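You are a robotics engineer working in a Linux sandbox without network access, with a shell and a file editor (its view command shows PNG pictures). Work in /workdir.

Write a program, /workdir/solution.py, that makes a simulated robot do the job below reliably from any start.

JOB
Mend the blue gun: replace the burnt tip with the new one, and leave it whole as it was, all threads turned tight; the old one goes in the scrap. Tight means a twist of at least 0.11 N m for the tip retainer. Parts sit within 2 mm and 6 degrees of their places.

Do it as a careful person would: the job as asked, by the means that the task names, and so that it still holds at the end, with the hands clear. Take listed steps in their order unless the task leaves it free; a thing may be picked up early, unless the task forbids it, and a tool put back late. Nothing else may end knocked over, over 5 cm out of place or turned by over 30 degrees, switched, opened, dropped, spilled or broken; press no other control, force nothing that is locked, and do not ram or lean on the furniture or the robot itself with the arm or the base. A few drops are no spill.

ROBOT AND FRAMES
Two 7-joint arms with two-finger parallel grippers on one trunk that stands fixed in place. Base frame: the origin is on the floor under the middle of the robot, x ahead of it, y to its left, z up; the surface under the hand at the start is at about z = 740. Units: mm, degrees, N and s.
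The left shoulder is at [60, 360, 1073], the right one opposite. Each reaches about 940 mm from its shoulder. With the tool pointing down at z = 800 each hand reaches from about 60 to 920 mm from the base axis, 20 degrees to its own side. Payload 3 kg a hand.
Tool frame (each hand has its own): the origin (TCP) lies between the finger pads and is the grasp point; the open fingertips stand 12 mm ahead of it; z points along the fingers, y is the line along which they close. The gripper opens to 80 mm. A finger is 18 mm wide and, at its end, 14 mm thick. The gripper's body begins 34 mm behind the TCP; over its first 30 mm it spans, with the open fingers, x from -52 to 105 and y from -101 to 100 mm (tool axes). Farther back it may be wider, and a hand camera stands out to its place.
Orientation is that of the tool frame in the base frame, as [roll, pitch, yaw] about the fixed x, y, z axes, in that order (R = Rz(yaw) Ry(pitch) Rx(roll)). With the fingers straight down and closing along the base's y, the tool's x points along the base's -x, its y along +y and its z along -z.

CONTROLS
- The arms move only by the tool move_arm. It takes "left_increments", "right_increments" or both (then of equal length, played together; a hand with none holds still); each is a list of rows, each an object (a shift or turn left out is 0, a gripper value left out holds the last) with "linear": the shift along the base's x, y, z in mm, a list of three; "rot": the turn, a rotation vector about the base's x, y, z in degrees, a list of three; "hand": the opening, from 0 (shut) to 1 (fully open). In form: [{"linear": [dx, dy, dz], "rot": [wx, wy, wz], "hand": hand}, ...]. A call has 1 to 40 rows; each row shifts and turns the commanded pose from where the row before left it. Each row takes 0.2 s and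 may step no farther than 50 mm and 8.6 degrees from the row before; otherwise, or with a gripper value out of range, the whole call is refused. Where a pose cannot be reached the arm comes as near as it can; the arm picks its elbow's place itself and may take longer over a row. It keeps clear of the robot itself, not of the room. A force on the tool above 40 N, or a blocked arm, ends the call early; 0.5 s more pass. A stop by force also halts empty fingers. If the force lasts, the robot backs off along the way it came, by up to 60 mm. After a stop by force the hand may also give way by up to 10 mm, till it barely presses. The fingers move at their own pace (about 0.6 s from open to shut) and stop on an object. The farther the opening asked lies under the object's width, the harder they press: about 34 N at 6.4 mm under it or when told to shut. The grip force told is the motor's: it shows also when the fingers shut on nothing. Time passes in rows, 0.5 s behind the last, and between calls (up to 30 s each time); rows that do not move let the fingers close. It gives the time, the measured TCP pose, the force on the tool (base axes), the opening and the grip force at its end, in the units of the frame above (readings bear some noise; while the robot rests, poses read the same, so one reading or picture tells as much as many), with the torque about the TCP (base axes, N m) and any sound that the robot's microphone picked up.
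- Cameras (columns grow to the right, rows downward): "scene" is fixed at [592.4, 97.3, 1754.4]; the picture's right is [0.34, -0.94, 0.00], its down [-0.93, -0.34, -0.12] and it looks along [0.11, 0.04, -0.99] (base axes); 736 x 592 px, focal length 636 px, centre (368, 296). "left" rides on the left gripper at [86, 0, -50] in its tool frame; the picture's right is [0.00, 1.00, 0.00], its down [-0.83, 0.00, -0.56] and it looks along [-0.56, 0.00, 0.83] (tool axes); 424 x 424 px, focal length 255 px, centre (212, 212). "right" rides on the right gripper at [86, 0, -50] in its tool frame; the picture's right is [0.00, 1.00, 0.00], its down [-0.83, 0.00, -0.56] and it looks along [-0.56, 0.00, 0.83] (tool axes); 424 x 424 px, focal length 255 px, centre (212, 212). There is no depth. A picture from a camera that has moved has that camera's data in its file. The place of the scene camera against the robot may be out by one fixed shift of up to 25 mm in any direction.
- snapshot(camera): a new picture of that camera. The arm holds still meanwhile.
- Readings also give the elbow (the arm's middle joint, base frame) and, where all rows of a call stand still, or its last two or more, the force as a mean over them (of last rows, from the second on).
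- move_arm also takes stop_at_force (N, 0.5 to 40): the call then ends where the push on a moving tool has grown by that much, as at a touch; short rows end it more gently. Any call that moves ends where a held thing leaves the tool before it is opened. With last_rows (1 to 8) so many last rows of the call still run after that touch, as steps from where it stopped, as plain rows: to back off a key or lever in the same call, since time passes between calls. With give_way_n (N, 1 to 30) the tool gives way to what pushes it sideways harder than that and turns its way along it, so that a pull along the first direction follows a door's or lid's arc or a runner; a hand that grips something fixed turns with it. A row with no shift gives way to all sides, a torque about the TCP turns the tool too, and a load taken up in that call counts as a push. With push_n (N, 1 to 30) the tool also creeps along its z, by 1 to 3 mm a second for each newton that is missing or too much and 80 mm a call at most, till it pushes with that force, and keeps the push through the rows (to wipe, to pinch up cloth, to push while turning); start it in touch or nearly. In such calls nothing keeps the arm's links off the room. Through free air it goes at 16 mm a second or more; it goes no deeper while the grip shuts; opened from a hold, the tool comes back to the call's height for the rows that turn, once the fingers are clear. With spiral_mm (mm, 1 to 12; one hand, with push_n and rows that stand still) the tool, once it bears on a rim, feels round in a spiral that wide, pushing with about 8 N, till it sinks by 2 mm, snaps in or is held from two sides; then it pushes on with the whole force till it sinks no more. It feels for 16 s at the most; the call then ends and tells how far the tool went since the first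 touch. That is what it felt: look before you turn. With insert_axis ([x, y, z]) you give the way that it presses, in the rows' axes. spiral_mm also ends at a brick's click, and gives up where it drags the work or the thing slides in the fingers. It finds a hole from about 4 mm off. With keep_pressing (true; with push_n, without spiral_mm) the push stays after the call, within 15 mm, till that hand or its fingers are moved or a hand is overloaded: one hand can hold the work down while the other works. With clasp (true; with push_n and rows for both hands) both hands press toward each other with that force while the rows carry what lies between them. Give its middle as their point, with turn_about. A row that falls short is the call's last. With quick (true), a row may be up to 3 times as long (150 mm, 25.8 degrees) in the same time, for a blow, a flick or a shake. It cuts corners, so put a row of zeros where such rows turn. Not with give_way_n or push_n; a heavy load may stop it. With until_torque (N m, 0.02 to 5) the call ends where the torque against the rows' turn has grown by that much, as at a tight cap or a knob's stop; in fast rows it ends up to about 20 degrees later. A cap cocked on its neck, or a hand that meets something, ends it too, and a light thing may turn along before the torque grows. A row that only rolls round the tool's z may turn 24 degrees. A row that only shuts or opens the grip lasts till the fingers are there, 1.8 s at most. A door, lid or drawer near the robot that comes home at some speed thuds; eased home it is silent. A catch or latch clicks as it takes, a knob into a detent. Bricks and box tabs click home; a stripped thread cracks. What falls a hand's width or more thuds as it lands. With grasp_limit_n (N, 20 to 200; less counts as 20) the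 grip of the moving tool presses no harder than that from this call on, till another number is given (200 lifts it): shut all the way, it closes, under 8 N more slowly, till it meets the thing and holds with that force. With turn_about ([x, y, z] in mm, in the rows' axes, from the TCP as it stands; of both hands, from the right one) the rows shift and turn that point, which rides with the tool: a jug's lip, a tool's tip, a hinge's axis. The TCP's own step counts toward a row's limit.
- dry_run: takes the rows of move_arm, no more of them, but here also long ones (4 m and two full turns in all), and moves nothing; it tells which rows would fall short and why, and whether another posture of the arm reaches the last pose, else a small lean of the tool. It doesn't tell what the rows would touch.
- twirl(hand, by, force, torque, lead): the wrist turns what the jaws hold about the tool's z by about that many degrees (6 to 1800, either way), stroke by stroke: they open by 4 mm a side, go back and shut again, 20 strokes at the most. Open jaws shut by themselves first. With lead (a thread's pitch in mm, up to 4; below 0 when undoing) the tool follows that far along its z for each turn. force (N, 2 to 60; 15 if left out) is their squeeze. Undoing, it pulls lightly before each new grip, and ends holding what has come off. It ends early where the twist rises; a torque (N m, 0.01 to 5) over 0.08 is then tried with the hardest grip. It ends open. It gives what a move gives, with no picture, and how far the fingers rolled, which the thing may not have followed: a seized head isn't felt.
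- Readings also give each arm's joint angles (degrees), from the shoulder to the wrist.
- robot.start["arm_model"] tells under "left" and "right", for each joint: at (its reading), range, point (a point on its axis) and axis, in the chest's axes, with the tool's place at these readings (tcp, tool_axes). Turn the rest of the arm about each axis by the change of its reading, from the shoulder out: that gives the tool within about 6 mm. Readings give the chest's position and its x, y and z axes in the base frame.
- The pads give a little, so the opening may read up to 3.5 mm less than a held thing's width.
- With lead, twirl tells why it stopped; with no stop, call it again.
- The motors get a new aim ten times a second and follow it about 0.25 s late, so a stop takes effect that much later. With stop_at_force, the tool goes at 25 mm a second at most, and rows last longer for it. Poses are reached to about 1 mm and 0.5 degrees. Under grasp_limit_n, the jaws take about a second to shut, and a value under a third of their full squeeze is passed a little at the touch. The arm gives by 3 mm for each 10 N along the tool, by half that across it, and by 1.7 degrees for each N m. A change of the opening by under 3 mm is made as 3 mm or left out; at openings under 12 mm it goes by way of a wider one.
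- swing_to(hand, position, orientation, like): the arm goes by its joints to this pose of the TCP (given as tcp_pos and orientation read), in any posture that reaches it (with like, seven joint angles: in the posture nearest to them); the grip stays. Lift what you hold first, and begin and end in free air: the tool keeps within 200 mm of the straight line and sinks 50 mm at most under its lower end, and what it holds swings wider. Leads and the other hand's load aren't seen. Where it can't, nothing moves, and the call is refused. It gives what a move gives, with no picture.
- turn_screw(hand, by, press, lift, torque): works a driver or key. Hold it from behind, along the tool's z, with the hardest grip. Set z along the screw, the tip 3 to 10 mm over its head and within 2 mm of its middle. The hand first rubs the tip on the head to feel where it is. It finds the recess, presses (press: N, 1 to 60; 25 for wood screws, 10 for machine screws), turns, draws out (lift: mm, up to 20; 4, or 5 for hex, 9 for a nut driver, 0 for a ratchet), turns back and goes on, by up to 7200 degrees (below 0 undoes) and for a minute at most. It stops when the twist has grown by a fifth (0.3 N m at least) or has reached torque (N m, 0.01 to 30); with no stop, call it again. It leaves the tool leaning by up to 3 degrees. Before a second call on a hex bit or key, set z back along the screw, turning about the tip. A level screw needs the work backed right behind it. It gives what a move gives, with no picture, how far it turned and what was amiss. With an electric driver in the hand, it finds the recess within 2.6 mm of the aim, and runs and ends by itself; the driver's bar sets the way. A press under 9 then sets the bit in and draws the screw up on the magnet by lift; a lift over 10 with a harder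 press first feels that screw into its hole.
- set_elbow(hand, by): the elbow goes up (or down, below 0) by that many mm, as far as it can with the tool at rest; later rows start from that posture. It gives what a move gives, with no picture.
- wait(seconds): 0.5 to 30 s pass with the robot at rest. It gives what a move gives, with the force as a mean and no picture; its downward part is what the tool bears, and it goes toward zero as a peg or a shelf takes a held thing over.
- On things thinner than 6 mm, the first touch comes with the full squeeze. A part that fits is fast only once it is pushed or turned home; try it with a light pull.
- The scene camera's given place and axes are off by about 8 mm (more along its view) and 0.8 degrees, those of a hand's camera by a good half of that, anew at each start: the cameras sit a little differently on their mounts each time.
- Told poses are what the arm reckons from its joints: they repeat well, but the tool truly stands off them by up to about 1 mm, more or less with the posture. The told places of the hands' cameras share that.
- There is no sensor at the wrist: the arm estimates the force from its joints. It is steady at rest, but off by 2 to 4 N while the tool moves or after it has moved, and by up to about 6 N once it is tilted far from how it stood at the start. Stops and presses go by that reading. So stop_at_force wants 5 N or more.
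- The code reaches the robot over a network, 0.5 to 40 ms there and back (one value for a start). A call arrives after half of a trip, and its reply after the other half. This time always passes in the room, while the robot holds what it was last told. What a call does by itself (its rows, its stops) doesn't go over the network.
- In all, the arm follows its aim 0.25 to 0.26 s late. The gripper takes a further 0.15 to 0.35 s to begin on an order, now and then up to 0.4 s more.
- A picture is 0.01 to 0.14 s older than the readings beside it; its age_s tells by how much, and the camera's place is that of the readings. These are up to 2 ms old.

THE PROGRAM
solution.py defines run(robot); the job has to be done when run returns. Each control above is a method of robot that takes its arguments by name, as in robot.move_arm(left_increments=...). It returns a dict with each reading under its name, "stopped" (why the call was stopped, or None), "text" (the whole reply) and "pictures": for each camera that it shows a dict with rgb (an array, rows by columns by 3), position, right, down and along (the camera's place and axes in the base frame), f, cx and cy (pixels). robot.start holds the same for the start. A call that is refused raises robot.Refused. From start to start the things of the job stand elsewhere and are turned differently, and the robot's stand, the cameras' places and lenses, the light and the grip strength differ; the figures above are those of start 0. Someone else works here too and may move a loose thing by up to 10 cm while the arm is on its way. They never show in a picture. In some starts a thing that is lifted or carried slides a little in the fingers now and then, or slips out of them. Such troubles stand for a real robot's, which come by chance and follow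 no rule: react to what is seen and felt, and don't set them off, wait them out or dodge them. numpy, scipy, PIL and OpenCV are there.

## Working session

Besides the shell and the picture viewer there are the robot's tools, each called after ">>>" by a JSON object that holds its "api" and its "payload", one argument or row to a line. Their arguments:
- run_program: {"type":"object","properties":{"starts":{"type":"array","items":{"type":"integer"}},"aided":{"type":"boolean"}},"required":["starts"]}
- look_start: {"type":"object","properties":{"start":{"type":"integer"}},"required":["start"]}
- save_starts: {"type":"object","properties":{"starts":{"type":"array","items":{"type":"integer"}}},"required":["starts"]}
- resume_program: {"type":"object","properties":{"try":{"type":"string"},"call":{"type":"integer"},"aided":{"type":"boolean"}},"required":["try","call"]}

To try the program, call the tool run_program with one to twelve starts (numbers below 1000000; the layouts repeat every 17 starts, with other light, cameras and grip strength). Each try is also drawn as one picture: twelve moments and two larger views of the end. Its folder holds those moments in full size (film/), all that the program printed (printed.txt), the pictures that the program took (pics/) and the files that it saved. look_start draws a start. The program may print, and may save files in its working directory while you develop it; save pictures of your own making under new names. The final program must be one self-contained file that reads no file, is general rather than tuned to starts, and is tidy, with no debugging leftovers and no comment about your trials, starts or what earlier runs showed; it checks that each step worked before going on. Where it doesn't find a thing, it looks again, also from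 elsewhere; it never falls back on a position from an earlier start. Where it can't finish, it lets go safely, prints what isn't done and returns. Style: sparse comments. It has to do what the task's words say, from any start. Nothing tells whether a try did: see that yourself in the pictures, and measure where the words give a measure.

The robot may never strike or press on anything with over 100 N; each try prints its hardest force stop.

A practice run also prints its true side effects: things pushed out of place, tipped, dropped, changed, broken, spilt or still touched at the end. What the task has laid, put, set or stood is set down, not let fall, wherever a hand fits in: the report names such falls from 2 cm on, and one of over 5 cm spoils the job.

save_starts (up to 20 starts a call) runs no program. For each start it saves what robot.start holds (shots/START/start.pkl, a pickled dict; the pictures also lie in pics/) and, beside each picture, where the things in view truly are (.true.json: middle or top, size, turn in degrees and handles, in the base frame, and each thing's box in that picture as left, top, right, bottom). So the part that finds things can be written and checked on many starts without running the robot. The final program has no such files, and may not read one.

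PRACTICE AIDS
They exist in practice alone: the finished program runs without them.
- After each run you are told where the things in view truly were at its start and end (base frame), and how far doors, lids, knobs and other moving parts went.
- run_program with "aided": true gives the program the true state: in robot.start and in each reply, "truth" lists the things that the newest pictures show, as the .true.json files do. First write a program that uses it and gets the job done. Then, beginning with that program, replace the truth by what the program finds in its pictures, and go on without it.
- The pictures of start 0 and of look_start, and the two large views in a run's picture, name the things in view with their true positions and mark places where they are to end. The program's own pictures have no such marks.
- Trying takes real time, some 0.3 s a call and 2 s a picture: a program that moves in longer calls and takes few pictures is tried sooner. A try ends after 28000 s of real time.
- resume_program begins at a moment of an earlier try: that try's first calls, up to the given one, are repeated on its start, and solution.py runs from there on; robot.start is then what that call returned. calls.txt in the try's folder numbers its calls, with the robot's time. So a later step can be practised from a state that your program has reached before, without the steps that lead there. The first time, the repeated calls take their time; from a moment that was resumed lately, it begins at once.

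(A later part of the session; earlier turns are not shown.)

View /workdir/pics/scenes0.png

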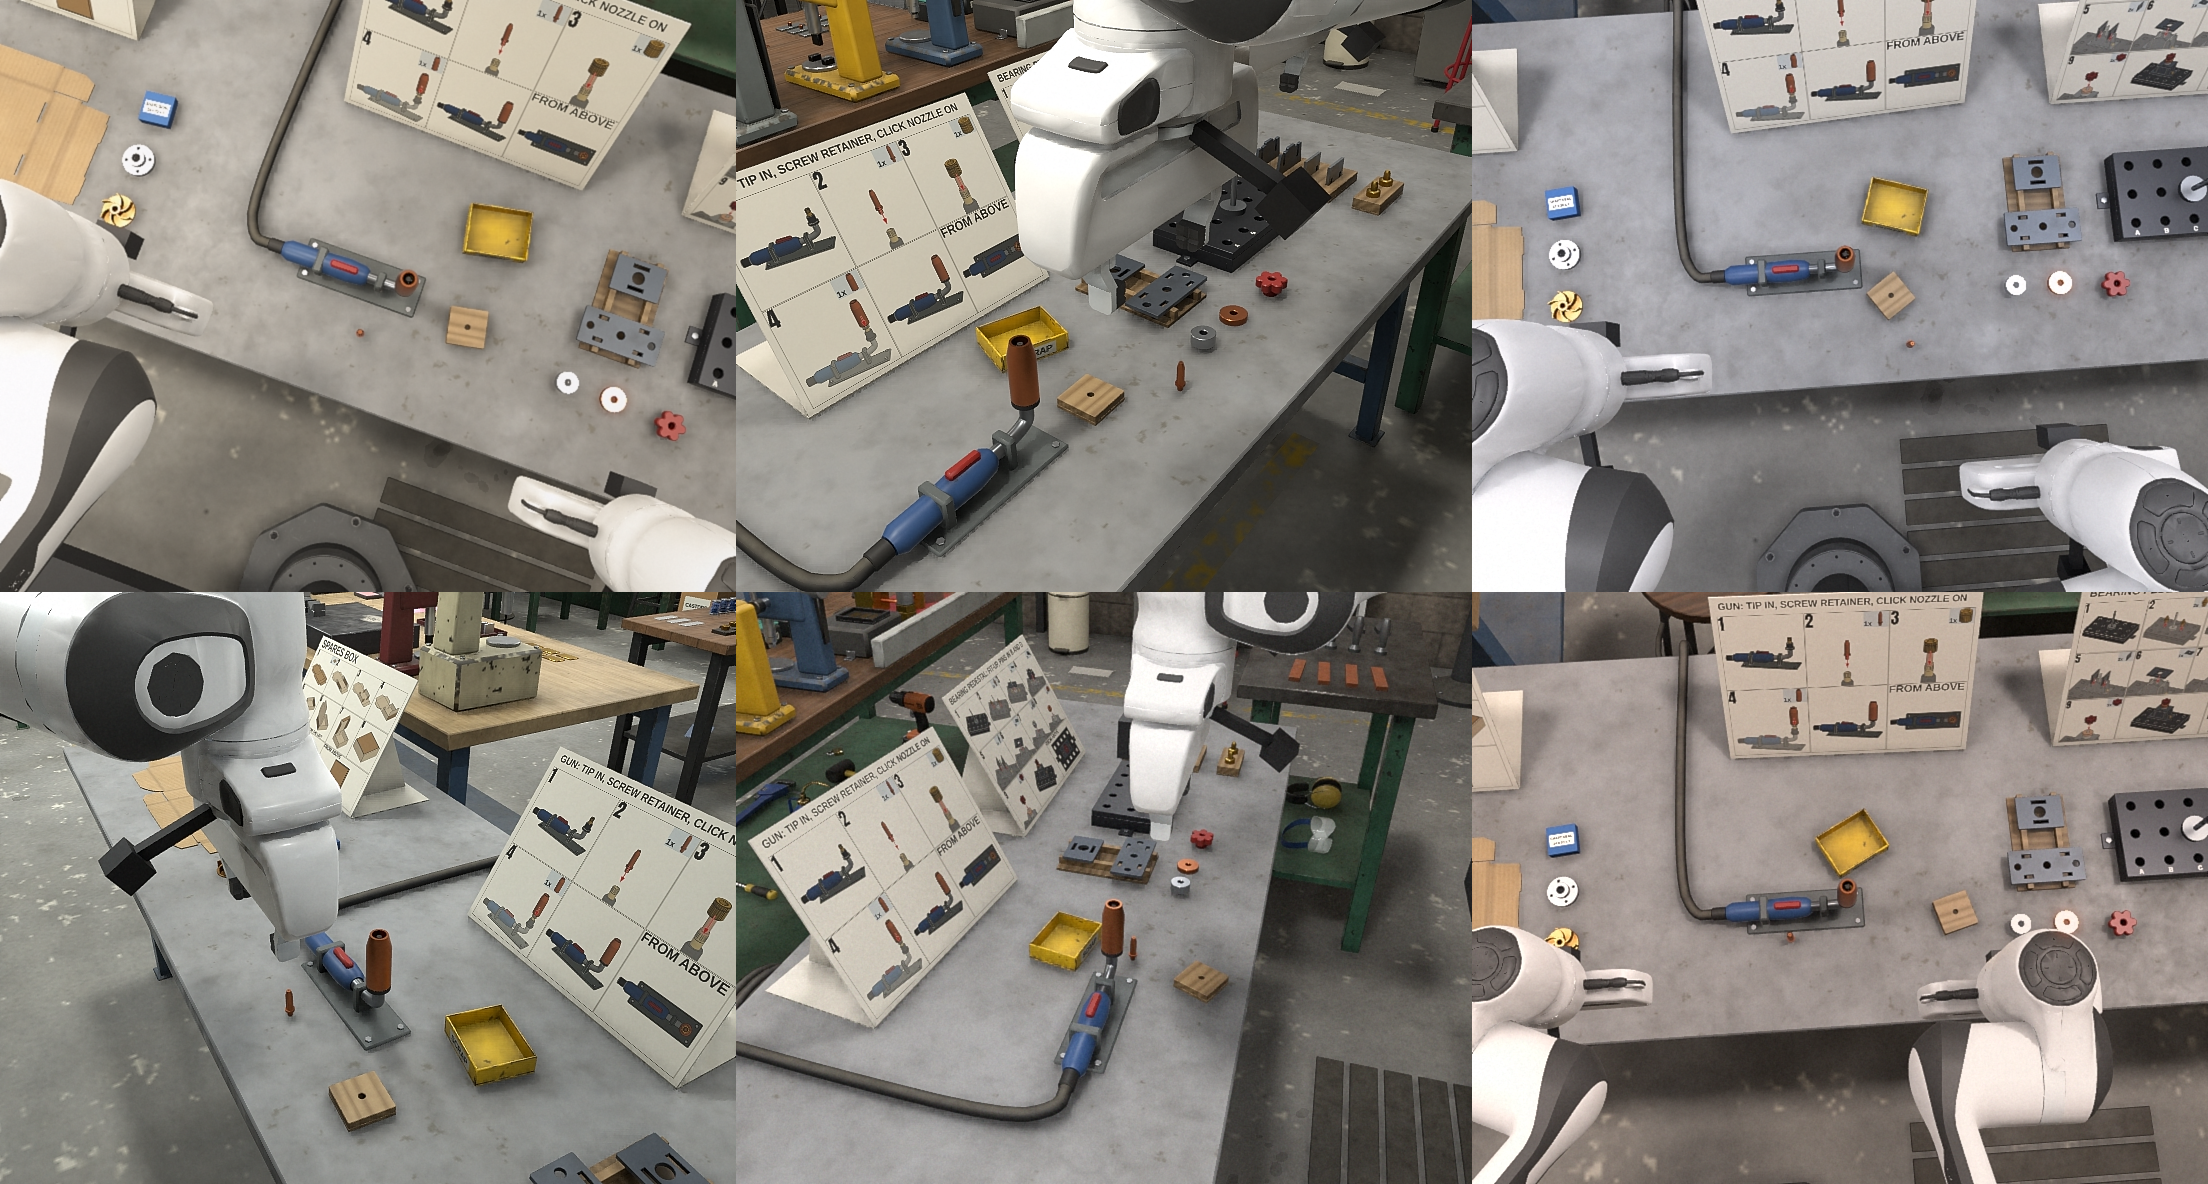

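View /workdir/pics/scenes1.png

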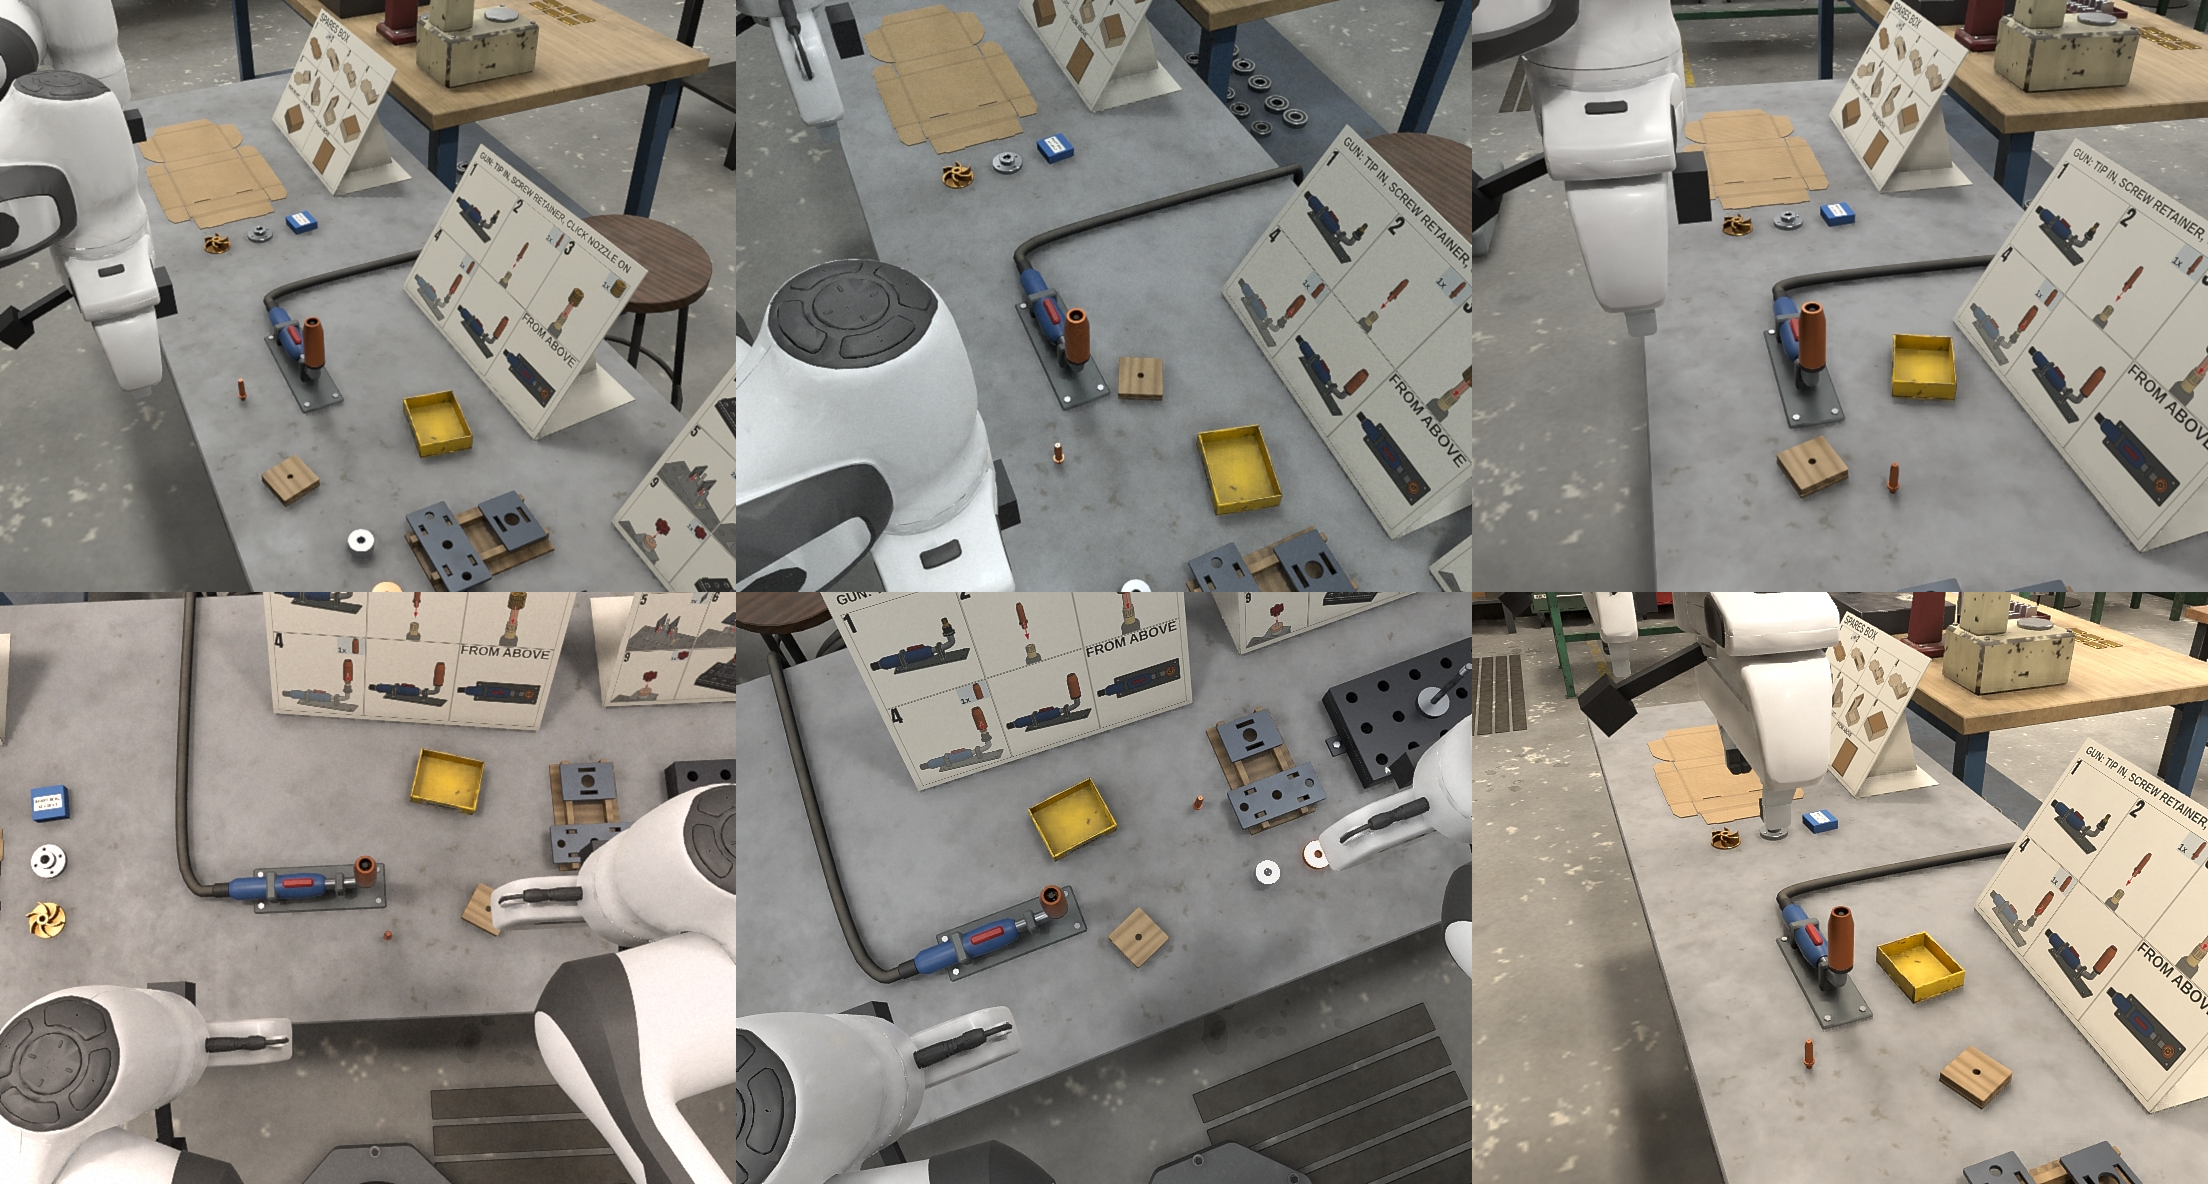

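View /workdir/pics/scenes2.png

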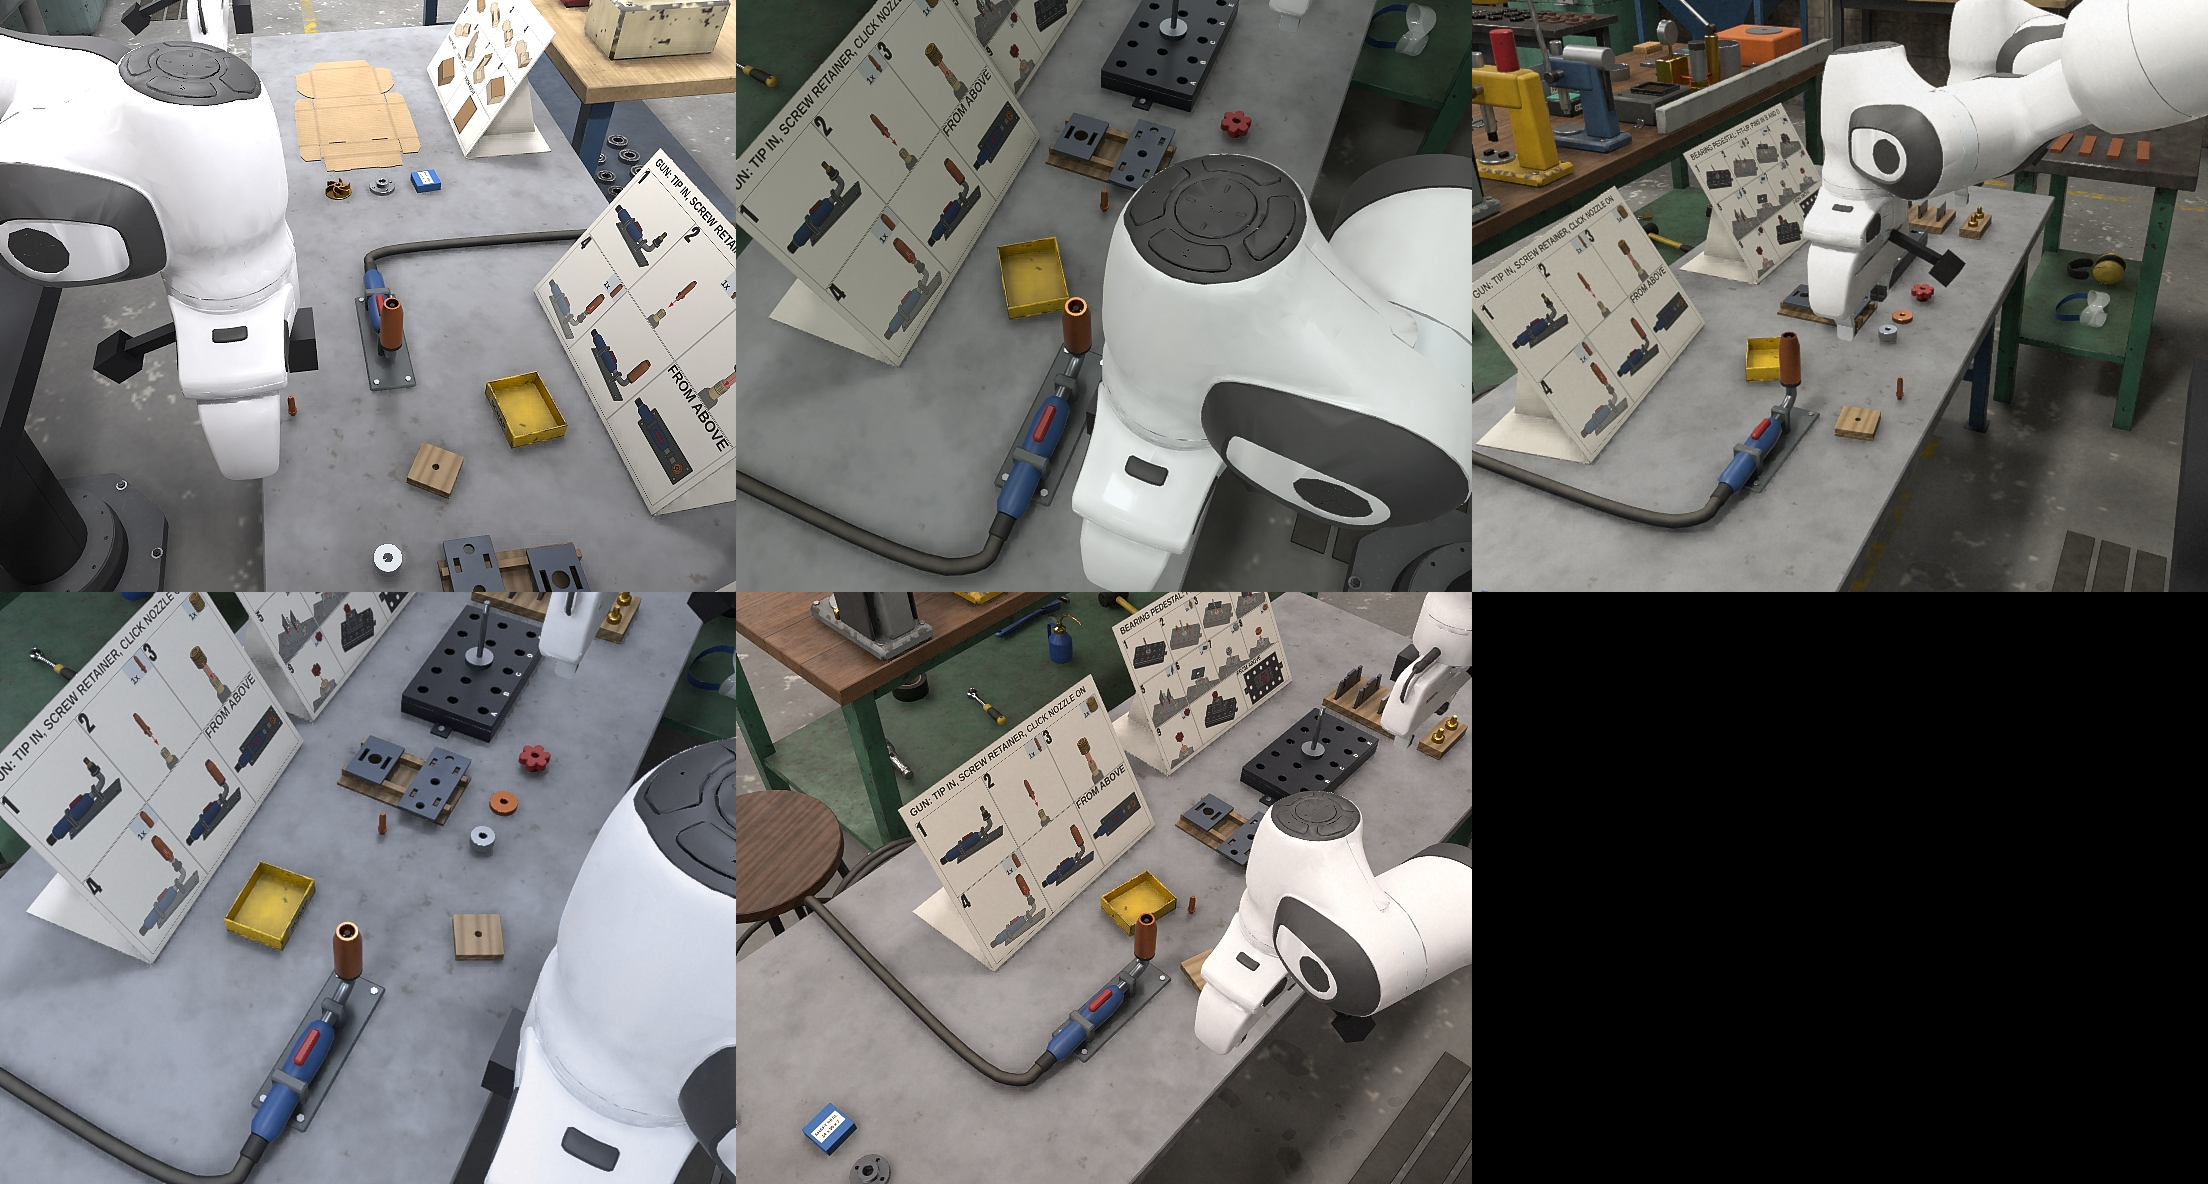

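```bash
cd /workdir; cat > base.py <<'E'
import numpy as np, cv2, pickle
from scipy.spatial.transform import Rotation as Rot

def rot_of(rpy): return Rot.from_euler('xyz', rpy, degrees=True).as_matrix()
def Rz(a): return Rot.from_euler('z', a, degrees=True).as_matrix()
def Ry(a): return Rot.from_euler('y', a, degrees=True).as_matrix()
DOWN = np.diag([-1., 1., -1.])
def pose(yaw=0, tilt=0): return Rz(yaw) @ Ry(-tilt) @ DOWN
LOG=[]
class Arm:
    def __init__(s, robot, side):
        s.robot, s.side = robot, side
        s.take(robot.start)
    def take(s, r):
        s.r = r
        s.p = np.array(r[s.side+'_tcp_pos'], float)
        s.R = rot_of(r[s.side+'_orientation'])
        s.f = np.array(r[s.side+'_wrist_force'], float)
        s.t = np.array(r[s.side+'_torque'], float)
        s.w = r[s.side+'_opening']
        return r
    def show(s, tag=''):
        r=s.r
        print(tag, 't',r['clock'],'p',s.p,'o',r[s.side+'_orientation'],'f',s.f,'tq',s.t,'w',s.w,'g',r[s.side+'_gripper_force'],'J',r[s.side+'_joint angles'],'stop',r['stopped'])
        extra=[l for l in r['text'].split('\n') if not l.startswith(('left_','right_','chest','clock'))]
        if extra: print('    ',extra)
    def rows(s, rows, **k):
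        return s.take(s.robot.move_arm(**{s.side+'_increments': rows}, **k))
    def go(s, p=None, R=None, step=35, hand=None, rest=0, **k):
        d = np.zeros(3) if p is None else np.array(p, float)-s.p
        w = np.zeros(3) if R is None else Rot.from_matrix(R @ s.R.T).as_rotvec(degrees=True)
        n = int(max(1, np.ceil(np.linalg.norm(d)/step), np.ceil(np.linalg.norm(w)/8)))
        row = {'linear': list(map(float,d/n)), 'rot': list(map(float,w/n))}
        if hand is not None: row['hand']=hand
        rows=[row]*n+[{}]*rest
        for i in range(0,len(rows),40):
            r=s.rows(rows[i:i+40], **k)
            if r['stopped']: break
        return r
    def grip(s, mm, **k):
        return s.rows([{'hand': mm/80}]+[{}]*2, **k)
    def snap(s, name=None):
        r=s.take(s.robot.snapshot(camera=s.side))
        pic=dict(r['pictures'][s.side]); pic['p']=s.p; pic['R']=s.R; pic['w']=s.w; pic['name']=name; pic['truth']=r.get('truth')
        LOG.append(pic); pickle.dump(LOG,open('log.pkl','wb'))
        return pic
E
cat > e1.py <<'E'
def run(robot):
    L=Arm(robot,'left'); Rr=Arm(robot,'right')
    print(robot.start.keys()); print(robot.start.get('truth'))
    G=np.array([730,90,894.]); T=np.array([644,131,783.])
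    L.go([650,100,1050],pose(0,50)); L.show('a'); print(L.r['pictures'].keys()); L.snap()
    L.go([800,100,1000],pose(0,50)); L.show('a'); L.snap()
    L.go(G+[0,0,100],pose(0)); L.show('b'); L.snap()
    for yaw in (0,-90,-170):
        L.go(G+[0,0,30],pose(yaw)); L.show('c'); L.snap()
    for yaw in (-90,0,60):
        L.go(G+[0,0,50],pose(yaw)); L.show('c'); L.snap()
    L.go(T+[0,0,160],pose(0)); L.show('d'); L.snap()
    L.go(T+[-20,0,100],pose(0)); L.show('d'); L.snap()
    print(L.r['text'])
E
cat base.py e1.py > solution.py
```

```text
(no output)
```

>>> {"api": "run_program", "payload": {
  "starts": [0],
  "aided": true
}}

```text
start 0: the program crashed; ended at 2 s after 2 calls; force stops 0; side effects: none; picture: runs/003_start0/film.png
truly, at the start (base frame, mm): new tip middle [644.0, 131.0, 761.0], turned -109.0 degrees; tip retainer middle [730.0, 90.0, 856.0], turned -90.0 degrees; gas nozzle middle [730.0, 90.0, 856.0], turned -90.0 degrees; burnt tip middle [730.0, 90.0, 869.0], turned -90.0 degrees; scrap top [871.0, -23.0, 744.0], turned -80.0 degrees; turned boss middle [680.0, -200.0, 751.0], turned -90.0 degrees; copper clamp pad middle [680.0, -280.0, 745.0], turned -90.0 degrees; red star knob middle [670.0, -370.0, 753.0], turned -90.0 degrees; tip holder middle [710.0, -26.0, 747.0], turned -79.0 degrees; foot plate middle [777.0, -255.0, 763.0], turned -90.0 degrees; bronze impeller middle [700.0, 570.0, 749.0], turned -90.0 degrees; plate rest middle [825.0, -255.0, 750.0], turned -90.0 degrees
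truly, at the end (base frame, mm): new tip middle [644.0, 131.0, 761.0], turned -109.0 degrees; tip retainer middle [730.0, 90.0, 856.0], turned -90.0 degrees; gas nozzle middle [730.0, 90.0, 856.0], turned -90.0 degrees; burnt tip middle [730.0, 90.0, 869.0], turned -90.0 degrees; scrap top [871.0, -23.0, 744.0], turned -80.0 degrees; tip holder middle [710.0, -26.0, 747.0], turned -79.0 degrees; turned boss middle [680.0, -200.0, 751.0], turned -90.0 degrees; copper clamp pad middle [680.0, -280.0, 745.0], turned -90.0 degrees; scrap tray middle [871.0, -23.0, 754.0], turned -80.0 degrees; red star knob middle [670.0, -370.0, 753.0], turned -90.0 degrees; foot plate middle [777.0, -255.0, 763.0], turned -90.0 degrees; plate rest middle [825.0, -255.0, 750.0], turned -90.0 degrees
0, 'foot_top_z': [740.0, 783.0]}, {'name': 'tip retainer', 'centre': [730.0, 90.0, 856.0], 'size': [22.0, 22.0, 19.0], 'yaw': -90.0, 'tilt': 0, 'foot_top_z': [847.0, 866.0]}, {'name': 'gas nozzle', 'centre': [730.0, 90.0, 856.0], 'size': [32.0, 32.0, 76.0], 'yaw': -90.0, 'tilt': 0, 'foot_top_z': [818.0, 894.0]}, {'name': 'burnt tip', 'centre': [730.0, 90.0, 869.0], 'size': [13.0, 13.0, 43.0], 'yaw': -90.0, 'tilt': 0, 'foot_top_z': [848.0, 891.0]}, {'name': 'scrap', 'top': [871.0, -23.0, 744.0], 'size': [90.0, 70.0], 'yaw': -80.0}, {'name': 'turned boss', 'centre': [680.0, -200.0, 751.0], 'size': [34.0, 34.0, 22.0], 'yaw': -90.0, 'tilt': 0, 'foot_top_z': [740.0, 761.0]}, {'name': 'copper clamp pad', 'centre': [680.0, -280.0, 745.0], 'size': [40.0, 40.0, 10.0], 'yaw': -90.0, 'tilt': 0, 'foot_top_z': [740.0, 750.0]}, {'name': 'red star knob', 'centre': [670.0, -370.0, 753.0], 'size': [46.0, 41.0, 26.0], 'yaw': -90.0, 'tilt': 0, 'foot_top_z': [740.0, 766.0]}, {'name': 'tip holder', 'centre': [710.0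, -26.0, 747.0], 'size': [60.0, 60.0, 15.0], 'yaw': -79.0, 'tilt': 0, 'foot_top_z': [740.0, 755.0]}, {'name': 'foot plate', 'centre': [777.0, -255.0, 763.0], 'size': [128.0, 58.0, 6.0], 'yaw': -90.0, 'tilt': 0, 'foot_top_z': [760.0, 766.0]}, {'name': 'bronze impeller', 'centre': [700.0, 570.0, 749.0], 'size': [54.0, 54.0, 19.0], 'yaw': -90.0, 'tilt': 0, 'foot_top_z': [740.0, 759.0]}, {'name': 'plate rest', 'centre': [825.0, -255.0, 750.0], 'size': [100.0, 170.0, 20.0], 'yaw': -90.0, 'tilt': 0, 'foot_top_z': [740.0, 760.0]}]
a t 2.2 p [ 649.9  100.7 1050.4] o [-179.7, 50.2, -179.8] f [-1.7  1.2  2.6] tq [-0.1   0.23 -0.18] w 80.1 g 0.1 J [8.1, 7.9, 13.9, 122.3, -85.3, 17.9, 98.1] stop None
     ["left joints allow a turn about the tool's z of: [300.0, -20.0]"]
dict_keys([])
Traceback (most recent call last):
  File "solution.py", line 51, in run
    L.go([650,100,1050],pose(0,50)); L.show('a'); print(L.r['pictures'].keys()); L.snap()
                                                                                 ~~~~~~^^
  File "solution.py", line 43, in snap
    r=s.take(s.robot.snapshot(camera=s.side))
  File "solution.py", line 16, in take
    s.p = np.array(r[s.side+'_tcp_pos'], float)
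                   ~^^^^^^^^^^^^^^^^^^^
KeyError: 'left_tcp_pos'
```

```bash
cd /workdir; sed -i 's/r=s.take(s.robot.snapshot(camera=s.side))/r=s.robot.snapshot(camera=s.side); LAST[0]=r/; s/^LOG=\[\]/LOG=[]; LAST=[None]/' base.py; sed -i "s/; print(robot.start.get('truth'))//; s/print(L.r\['text'\])/print(LAST[0].keys(), LAST[0]['text'])/" e1.py; cat base.py e1.py > solution.py
```

```text
(no output)
```

>>> {"api": "run_program", "payload": {
  "starts": [0],
  "aided": true
}}

```text
start 0: the program ran to its end; ended at 24 s after 22 calls; force stops 0; side effects: none; picture: runs/004_start0/film.png
truly, at the start (base frame, mm): new tip middle [644.0, 131.0, 761.0], turned -109.0 degrees; tip retainer middle [730.0, 90.0, 856.0], turned -90.0 degrees; gas nozzle middle [730.0, 90.0, 856.0], turned -90.0 degrees; burnt tip middle [730.0, 90.0, 869.0], turned -90.0 degrees; scrap top [871.0, -23.0, 744.0], turned -80.0 degrees; turned boss middle [680.0, -200.0, 751.0], turned -90.0 degrees; copper clamp pad middle [680.0, -280.0, 745.0], turned -90.0 degrees; red star knob middle [670.0, -370.0, 753.0], turned -90.0 degrees; tip holder middle [710.0, -26.0, 747.0], turned -79.0 degrees; foot plate middle [777.0, -255.0, 763.0], turned -90.0 degrees; bronze impeller middle [700.0, 570.0, 749.0], turned -90.0 degrees; plate rest middle [825.0, -255.0, 750.0], turned -90.0 degrees
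truly, at the end (base frame, mm): new tip middle [644.0, 131.0, 761.0], turned -109.0 degrees; tip retainer middle [730.0, 90.0, 856.0], turned -90.0 degrees; gas nozzle middle [730.0, 90.0, 856.0], turned -90.0 degrees; burnt tip middle [730.0, 90.0, 869.0], turned -90.0 degrees; scrap top [871.0, -23.0, 744.0], turned -80.0 degrees; tip holder middle [710.0, -26.0, 747.0], turned -79.0 degrees; scrap tray middle [871.0, -23.0, 754.0], turned -80.0 degrees; turned boss middle [680.0, -200.0, 751.0], turned -90.0 degrees; copper clamp pad middle [680.0, -280.0, 745.0], turned -90.0 degrees; red star knob middle [670.0, -370.0, 753.0], turned -90.0 degrees; foot plate middle [777.0, -255.0, 763.0], turned -90.0 degrees; plate rest middle [825.0, -255.0, 750.0], turned -90.0 degrees
 a turn about the tool's z of: [300.0, -20.0]"]
dict_keys([])
a t 3.7 p [799.1  99.8 999.3] o [179.6, 49.8, 179.6] f [-2.4  1.3  2.7] tq [-0.1  -0.07  0.1 ] w 80.1 g 0.0 J [6.9, 34.3, 12.5, 93.0, -79.4, 18.2, 84.5] stop None
     ["left joints allow a turn about the tool's z of: [290.0, -130.0]"]
b t 5.7 p [730.4  89.9 994.1] o [-179.8, 0.1, -180.0] f [-0.1  0.7  1. ] tq [-0.47 -0.12  0.17] w 80.1 g 0.0 J [-4.3, 41.0, 36.7, 78.0, -24.7, 69.0, 34.4] stop None
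     ["left joints allow a turn about the tool's z of: [260.0, -90.0]"]
c t 6.9 p [730.2  90.2 923.8] o [179.6, 0.0, -179.9] f [-0.5 -0.2  1.9] tq [-0.1  -0.07  0.18] w 80.1 g 0.0 J [-4.1, 45.6, 35.5, 81.1, -28.3, 62.3, 36.6] stop None
     ["left joints allow a turn about the tool's z of: [260.0, -90.0]"]
c t 9.9 p [730.2  90.2 923.7] o [180.0, 0.1, 89.9] f [0.2 0.9 1.5] tq [-0.36  0.04  0.22] w 80.1 g 0.0 J [-13.2, 52.1, 50.0, 80.3, -41.0, 66.6, -48.0] stop None
     ["left joints allow a turn about the tool's z of: [170.0, -180.0]"]
c t 12.4 p [729.8  89.7 923.3] o [180.0, -0.3, 9.9] f [-0.2  0.2  2.3] tq [-0.19  0.06  0.13] w 80.1 g 0.0 J [-17.8, 57.5, 59.1, 79.8, -50.4, 70.5, -124.2] stop None
     ["left joints allow a turn about the tool's z of: [90.0, -260.0]"]
c t 15.2 p [730.2  89.5 944.5] o [-179.9, -0.1, 90.3] f [-1.4  0.9  0.4] tq [-0.27 -0.3   0.06] w 80.1 g 0.1 J [-13.1, 50.6, 50.5, 79.4, -39.9, 68.7, -48.2] stop None
     ["left joints allow a turn about the tool's z of: [170.0, -180.0]"]
c t 18.2 p [729.9  90.  944.7] o [-179.9, 0.2, 179.8] f [-1.   0.9  0.4] tq [-0.21 -0.2   0.02] w 80.1 g 0.1 J [-4.5, 43.9, 36.0, 81.0, -27.1, 63.6, 35.7] stop None
     ["left joints allow a turn about the tool's z of: [260.0, -90.0]"]
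c t 20.4 p [729.6  90.4 943.6] o [-179.9, 0.1, -119.7] f [0.  0.3 0. ] tq [-0.16  0.04  0.24] w 80.1 g 0.0 J [2.4, 41.1, 26.1, 81.4, -19.3, 61.8, 92.3] stop None
     ["left joints allow a turn about the tool's z of: [320.0, -30.0]"]
d t 22.5 p [644.2 130.8 942.8] o [179.9, 0.1, 179.5] f [-0.9  0.6  1.4] tq [-0.33 -0.1   0.09] w 80.1 g 0.2 J [-15.2, 27.7, 40.3, 108.0, -22.4, 52.3, 35.4] stop None
     ["left joints allow a turn about the tool's z of: [260.0, -90.0]"]
d t 23.5 p [624.  131.5 882.5] o [-179.9, -0.3, -179.7] f [ 0.3 -0.1  2.3] tq [-0.2   0.06  0.11] w 80.1 g 0.0 J [-14.6, 31.2, 38.6, 113.1, -26.9, 45.2, 39.8] stop None
     ["left joints allow a turn about the tool's z of: [270.0, -90.0]"]
dict_keys(['stopped', 'text', 'taken', 'truth', 'pictures']) taken
```

```bash
cd /workdir; ls -R runs/004_start0 | head -70; cat runs/004_start0/calls.txt | cut -c1-200 | head; cat > mont.py <<'E'
import sys,pickle,cv2,numpy as np
def mont(ims,name,cols=3,sc=1.5):
    ims=[cv2.resize(i,None,fx=sc,fy=sc,interpolation=cv2.INTER_CUBIC) for i in ims]
    while len(ims)%cols: ims.append(ims[0]*0)
    cv2.imwrite(name,np.vstack([np.hstack(ims[i:i+cols]) for i in range(0,len(ims),cols)])[...,::-1])
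if __name__=='__main__':
    L=pickle.load(open(sys.argv[1]+'/log.pkl','rb'))
    idx=eval(sys.argv[2]) if len(sys.argv)>2 else range(len(L))
    sc=float(sys.argv[3]) if len(sys.argv)>3 else 1.0
    cols=int(sys.argv[4]) if len(sys.argv)>4 else 4
    ims=[]
    for i in idx:
        im=L[i]['rgb'].copy(); cv2.putText(im,f"{i} {L[i].get('name') or ''}",(3,14),0,0.45,(255,255,0),1); ims.append(im)
    mont(ims,'pics/m.png',cols,sc)
E
python3 mont.py runs/004_start0 "[0,1,3,4,8,10]" 1.5 3
```

```text
runs/004_start0:
calls.txt
film
film.png
log.pkl
pics
printed.txt
solution.py

runs/004_start0/film:
00_0s.png
01_0s.png
02_6s.png
03_6s.png
04_12s.png
05_12s.png
06_18s.png
07_18s.png
08_24s.png
09_24s.png
10_24s.png
11_24s.png

runs/004_start0/pics:
000_left.json
000_left.png
000_right.json
000_right.png
000_scene.json
000_scene.png
002_left.json
002_left.png
004_left.json
004_left.png
007_left.json
007_left.png
009_left.json
009_left.png
011_left.json
011_left.png
014_left.json
014_left.png
016_left.json
016_left.png
019_left.json
019_left.png
021_left.json
021_left.png
023_left.json
023_left.png
026_left.json
026_left.png
1 2.2 s move_arm
2 2.2 s snapshot
3 3.7 s move_arm
4 3.8 s snapshot
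5 5.7 s move_arm
6 5.7 s snapshot
7 6.9 s move_arm
8 6.9 s snapshot
9 9.9 s move_arm
10 9.9 s snapshot
```

View /workdir/pics/m.png

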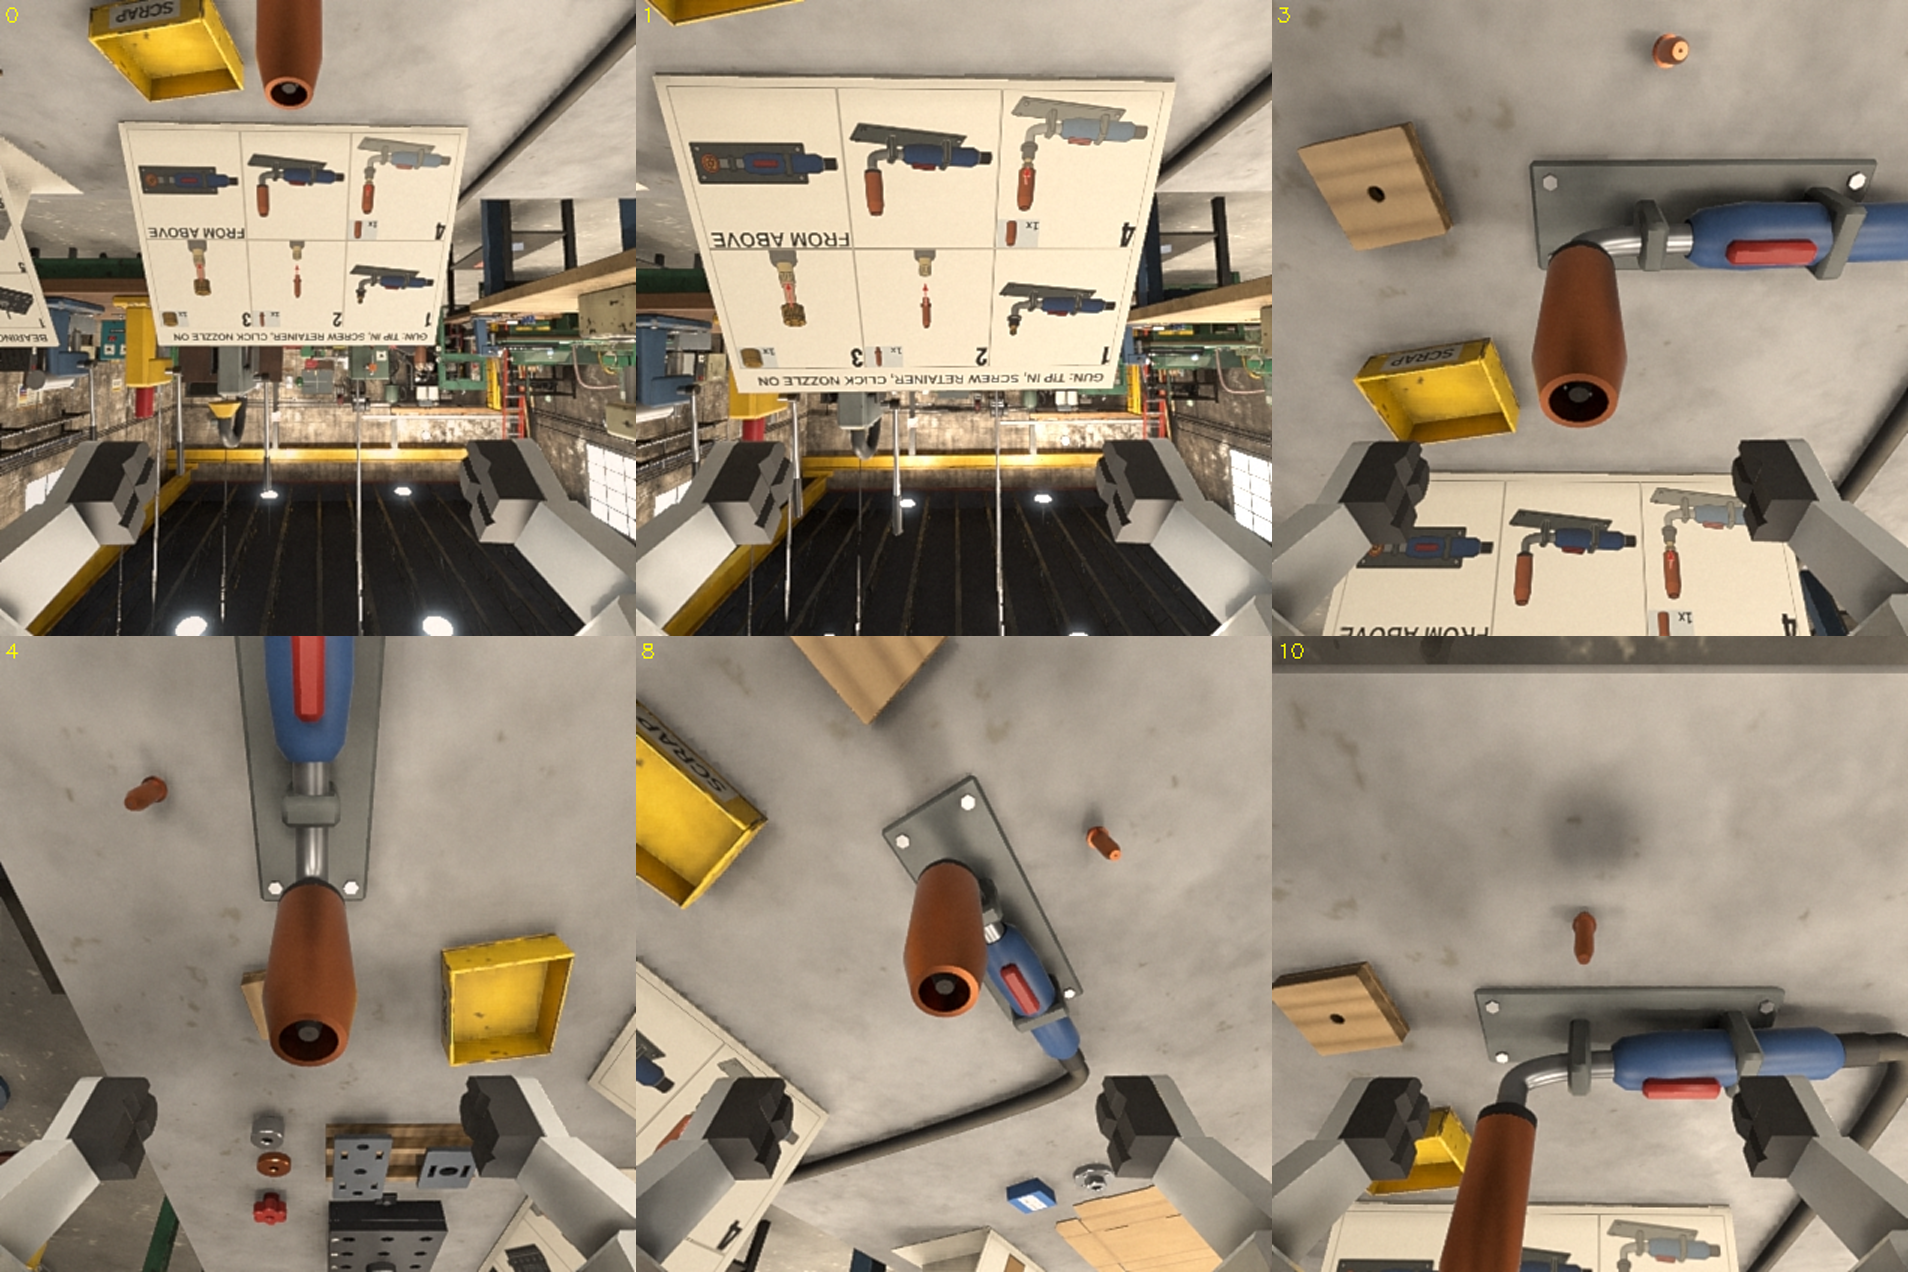

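```bash
cd /workdir; python3 -c "
import pickle,cv2,numpy as np
L=pickle.load(open('runs/004_start0/log.pkl','rb'))
a=L[1]['rgb'][40:270,10:370][::-1,::-1]
a=cv2.resize(a,None,fx=4.5,fy=4.5,interpolation=cv2.INTER_CUBIC)
b=np.hstack([L[10]['rgb'][280:400,20:140],L[9]['rgb'][280:400,280:400],L[8]['rgb'][280:400,280:400]])
b=cv2.resize(((b/255.)**0.6*255).astype(np.uint8),None,fx=4.5,fy=4.5,interpolation=cv2.INTER_CUBIC)
cv2.imwrite('pics/m.png',np.vstack([a,b])[...,::-1])
"
```

```text
(no output)
```

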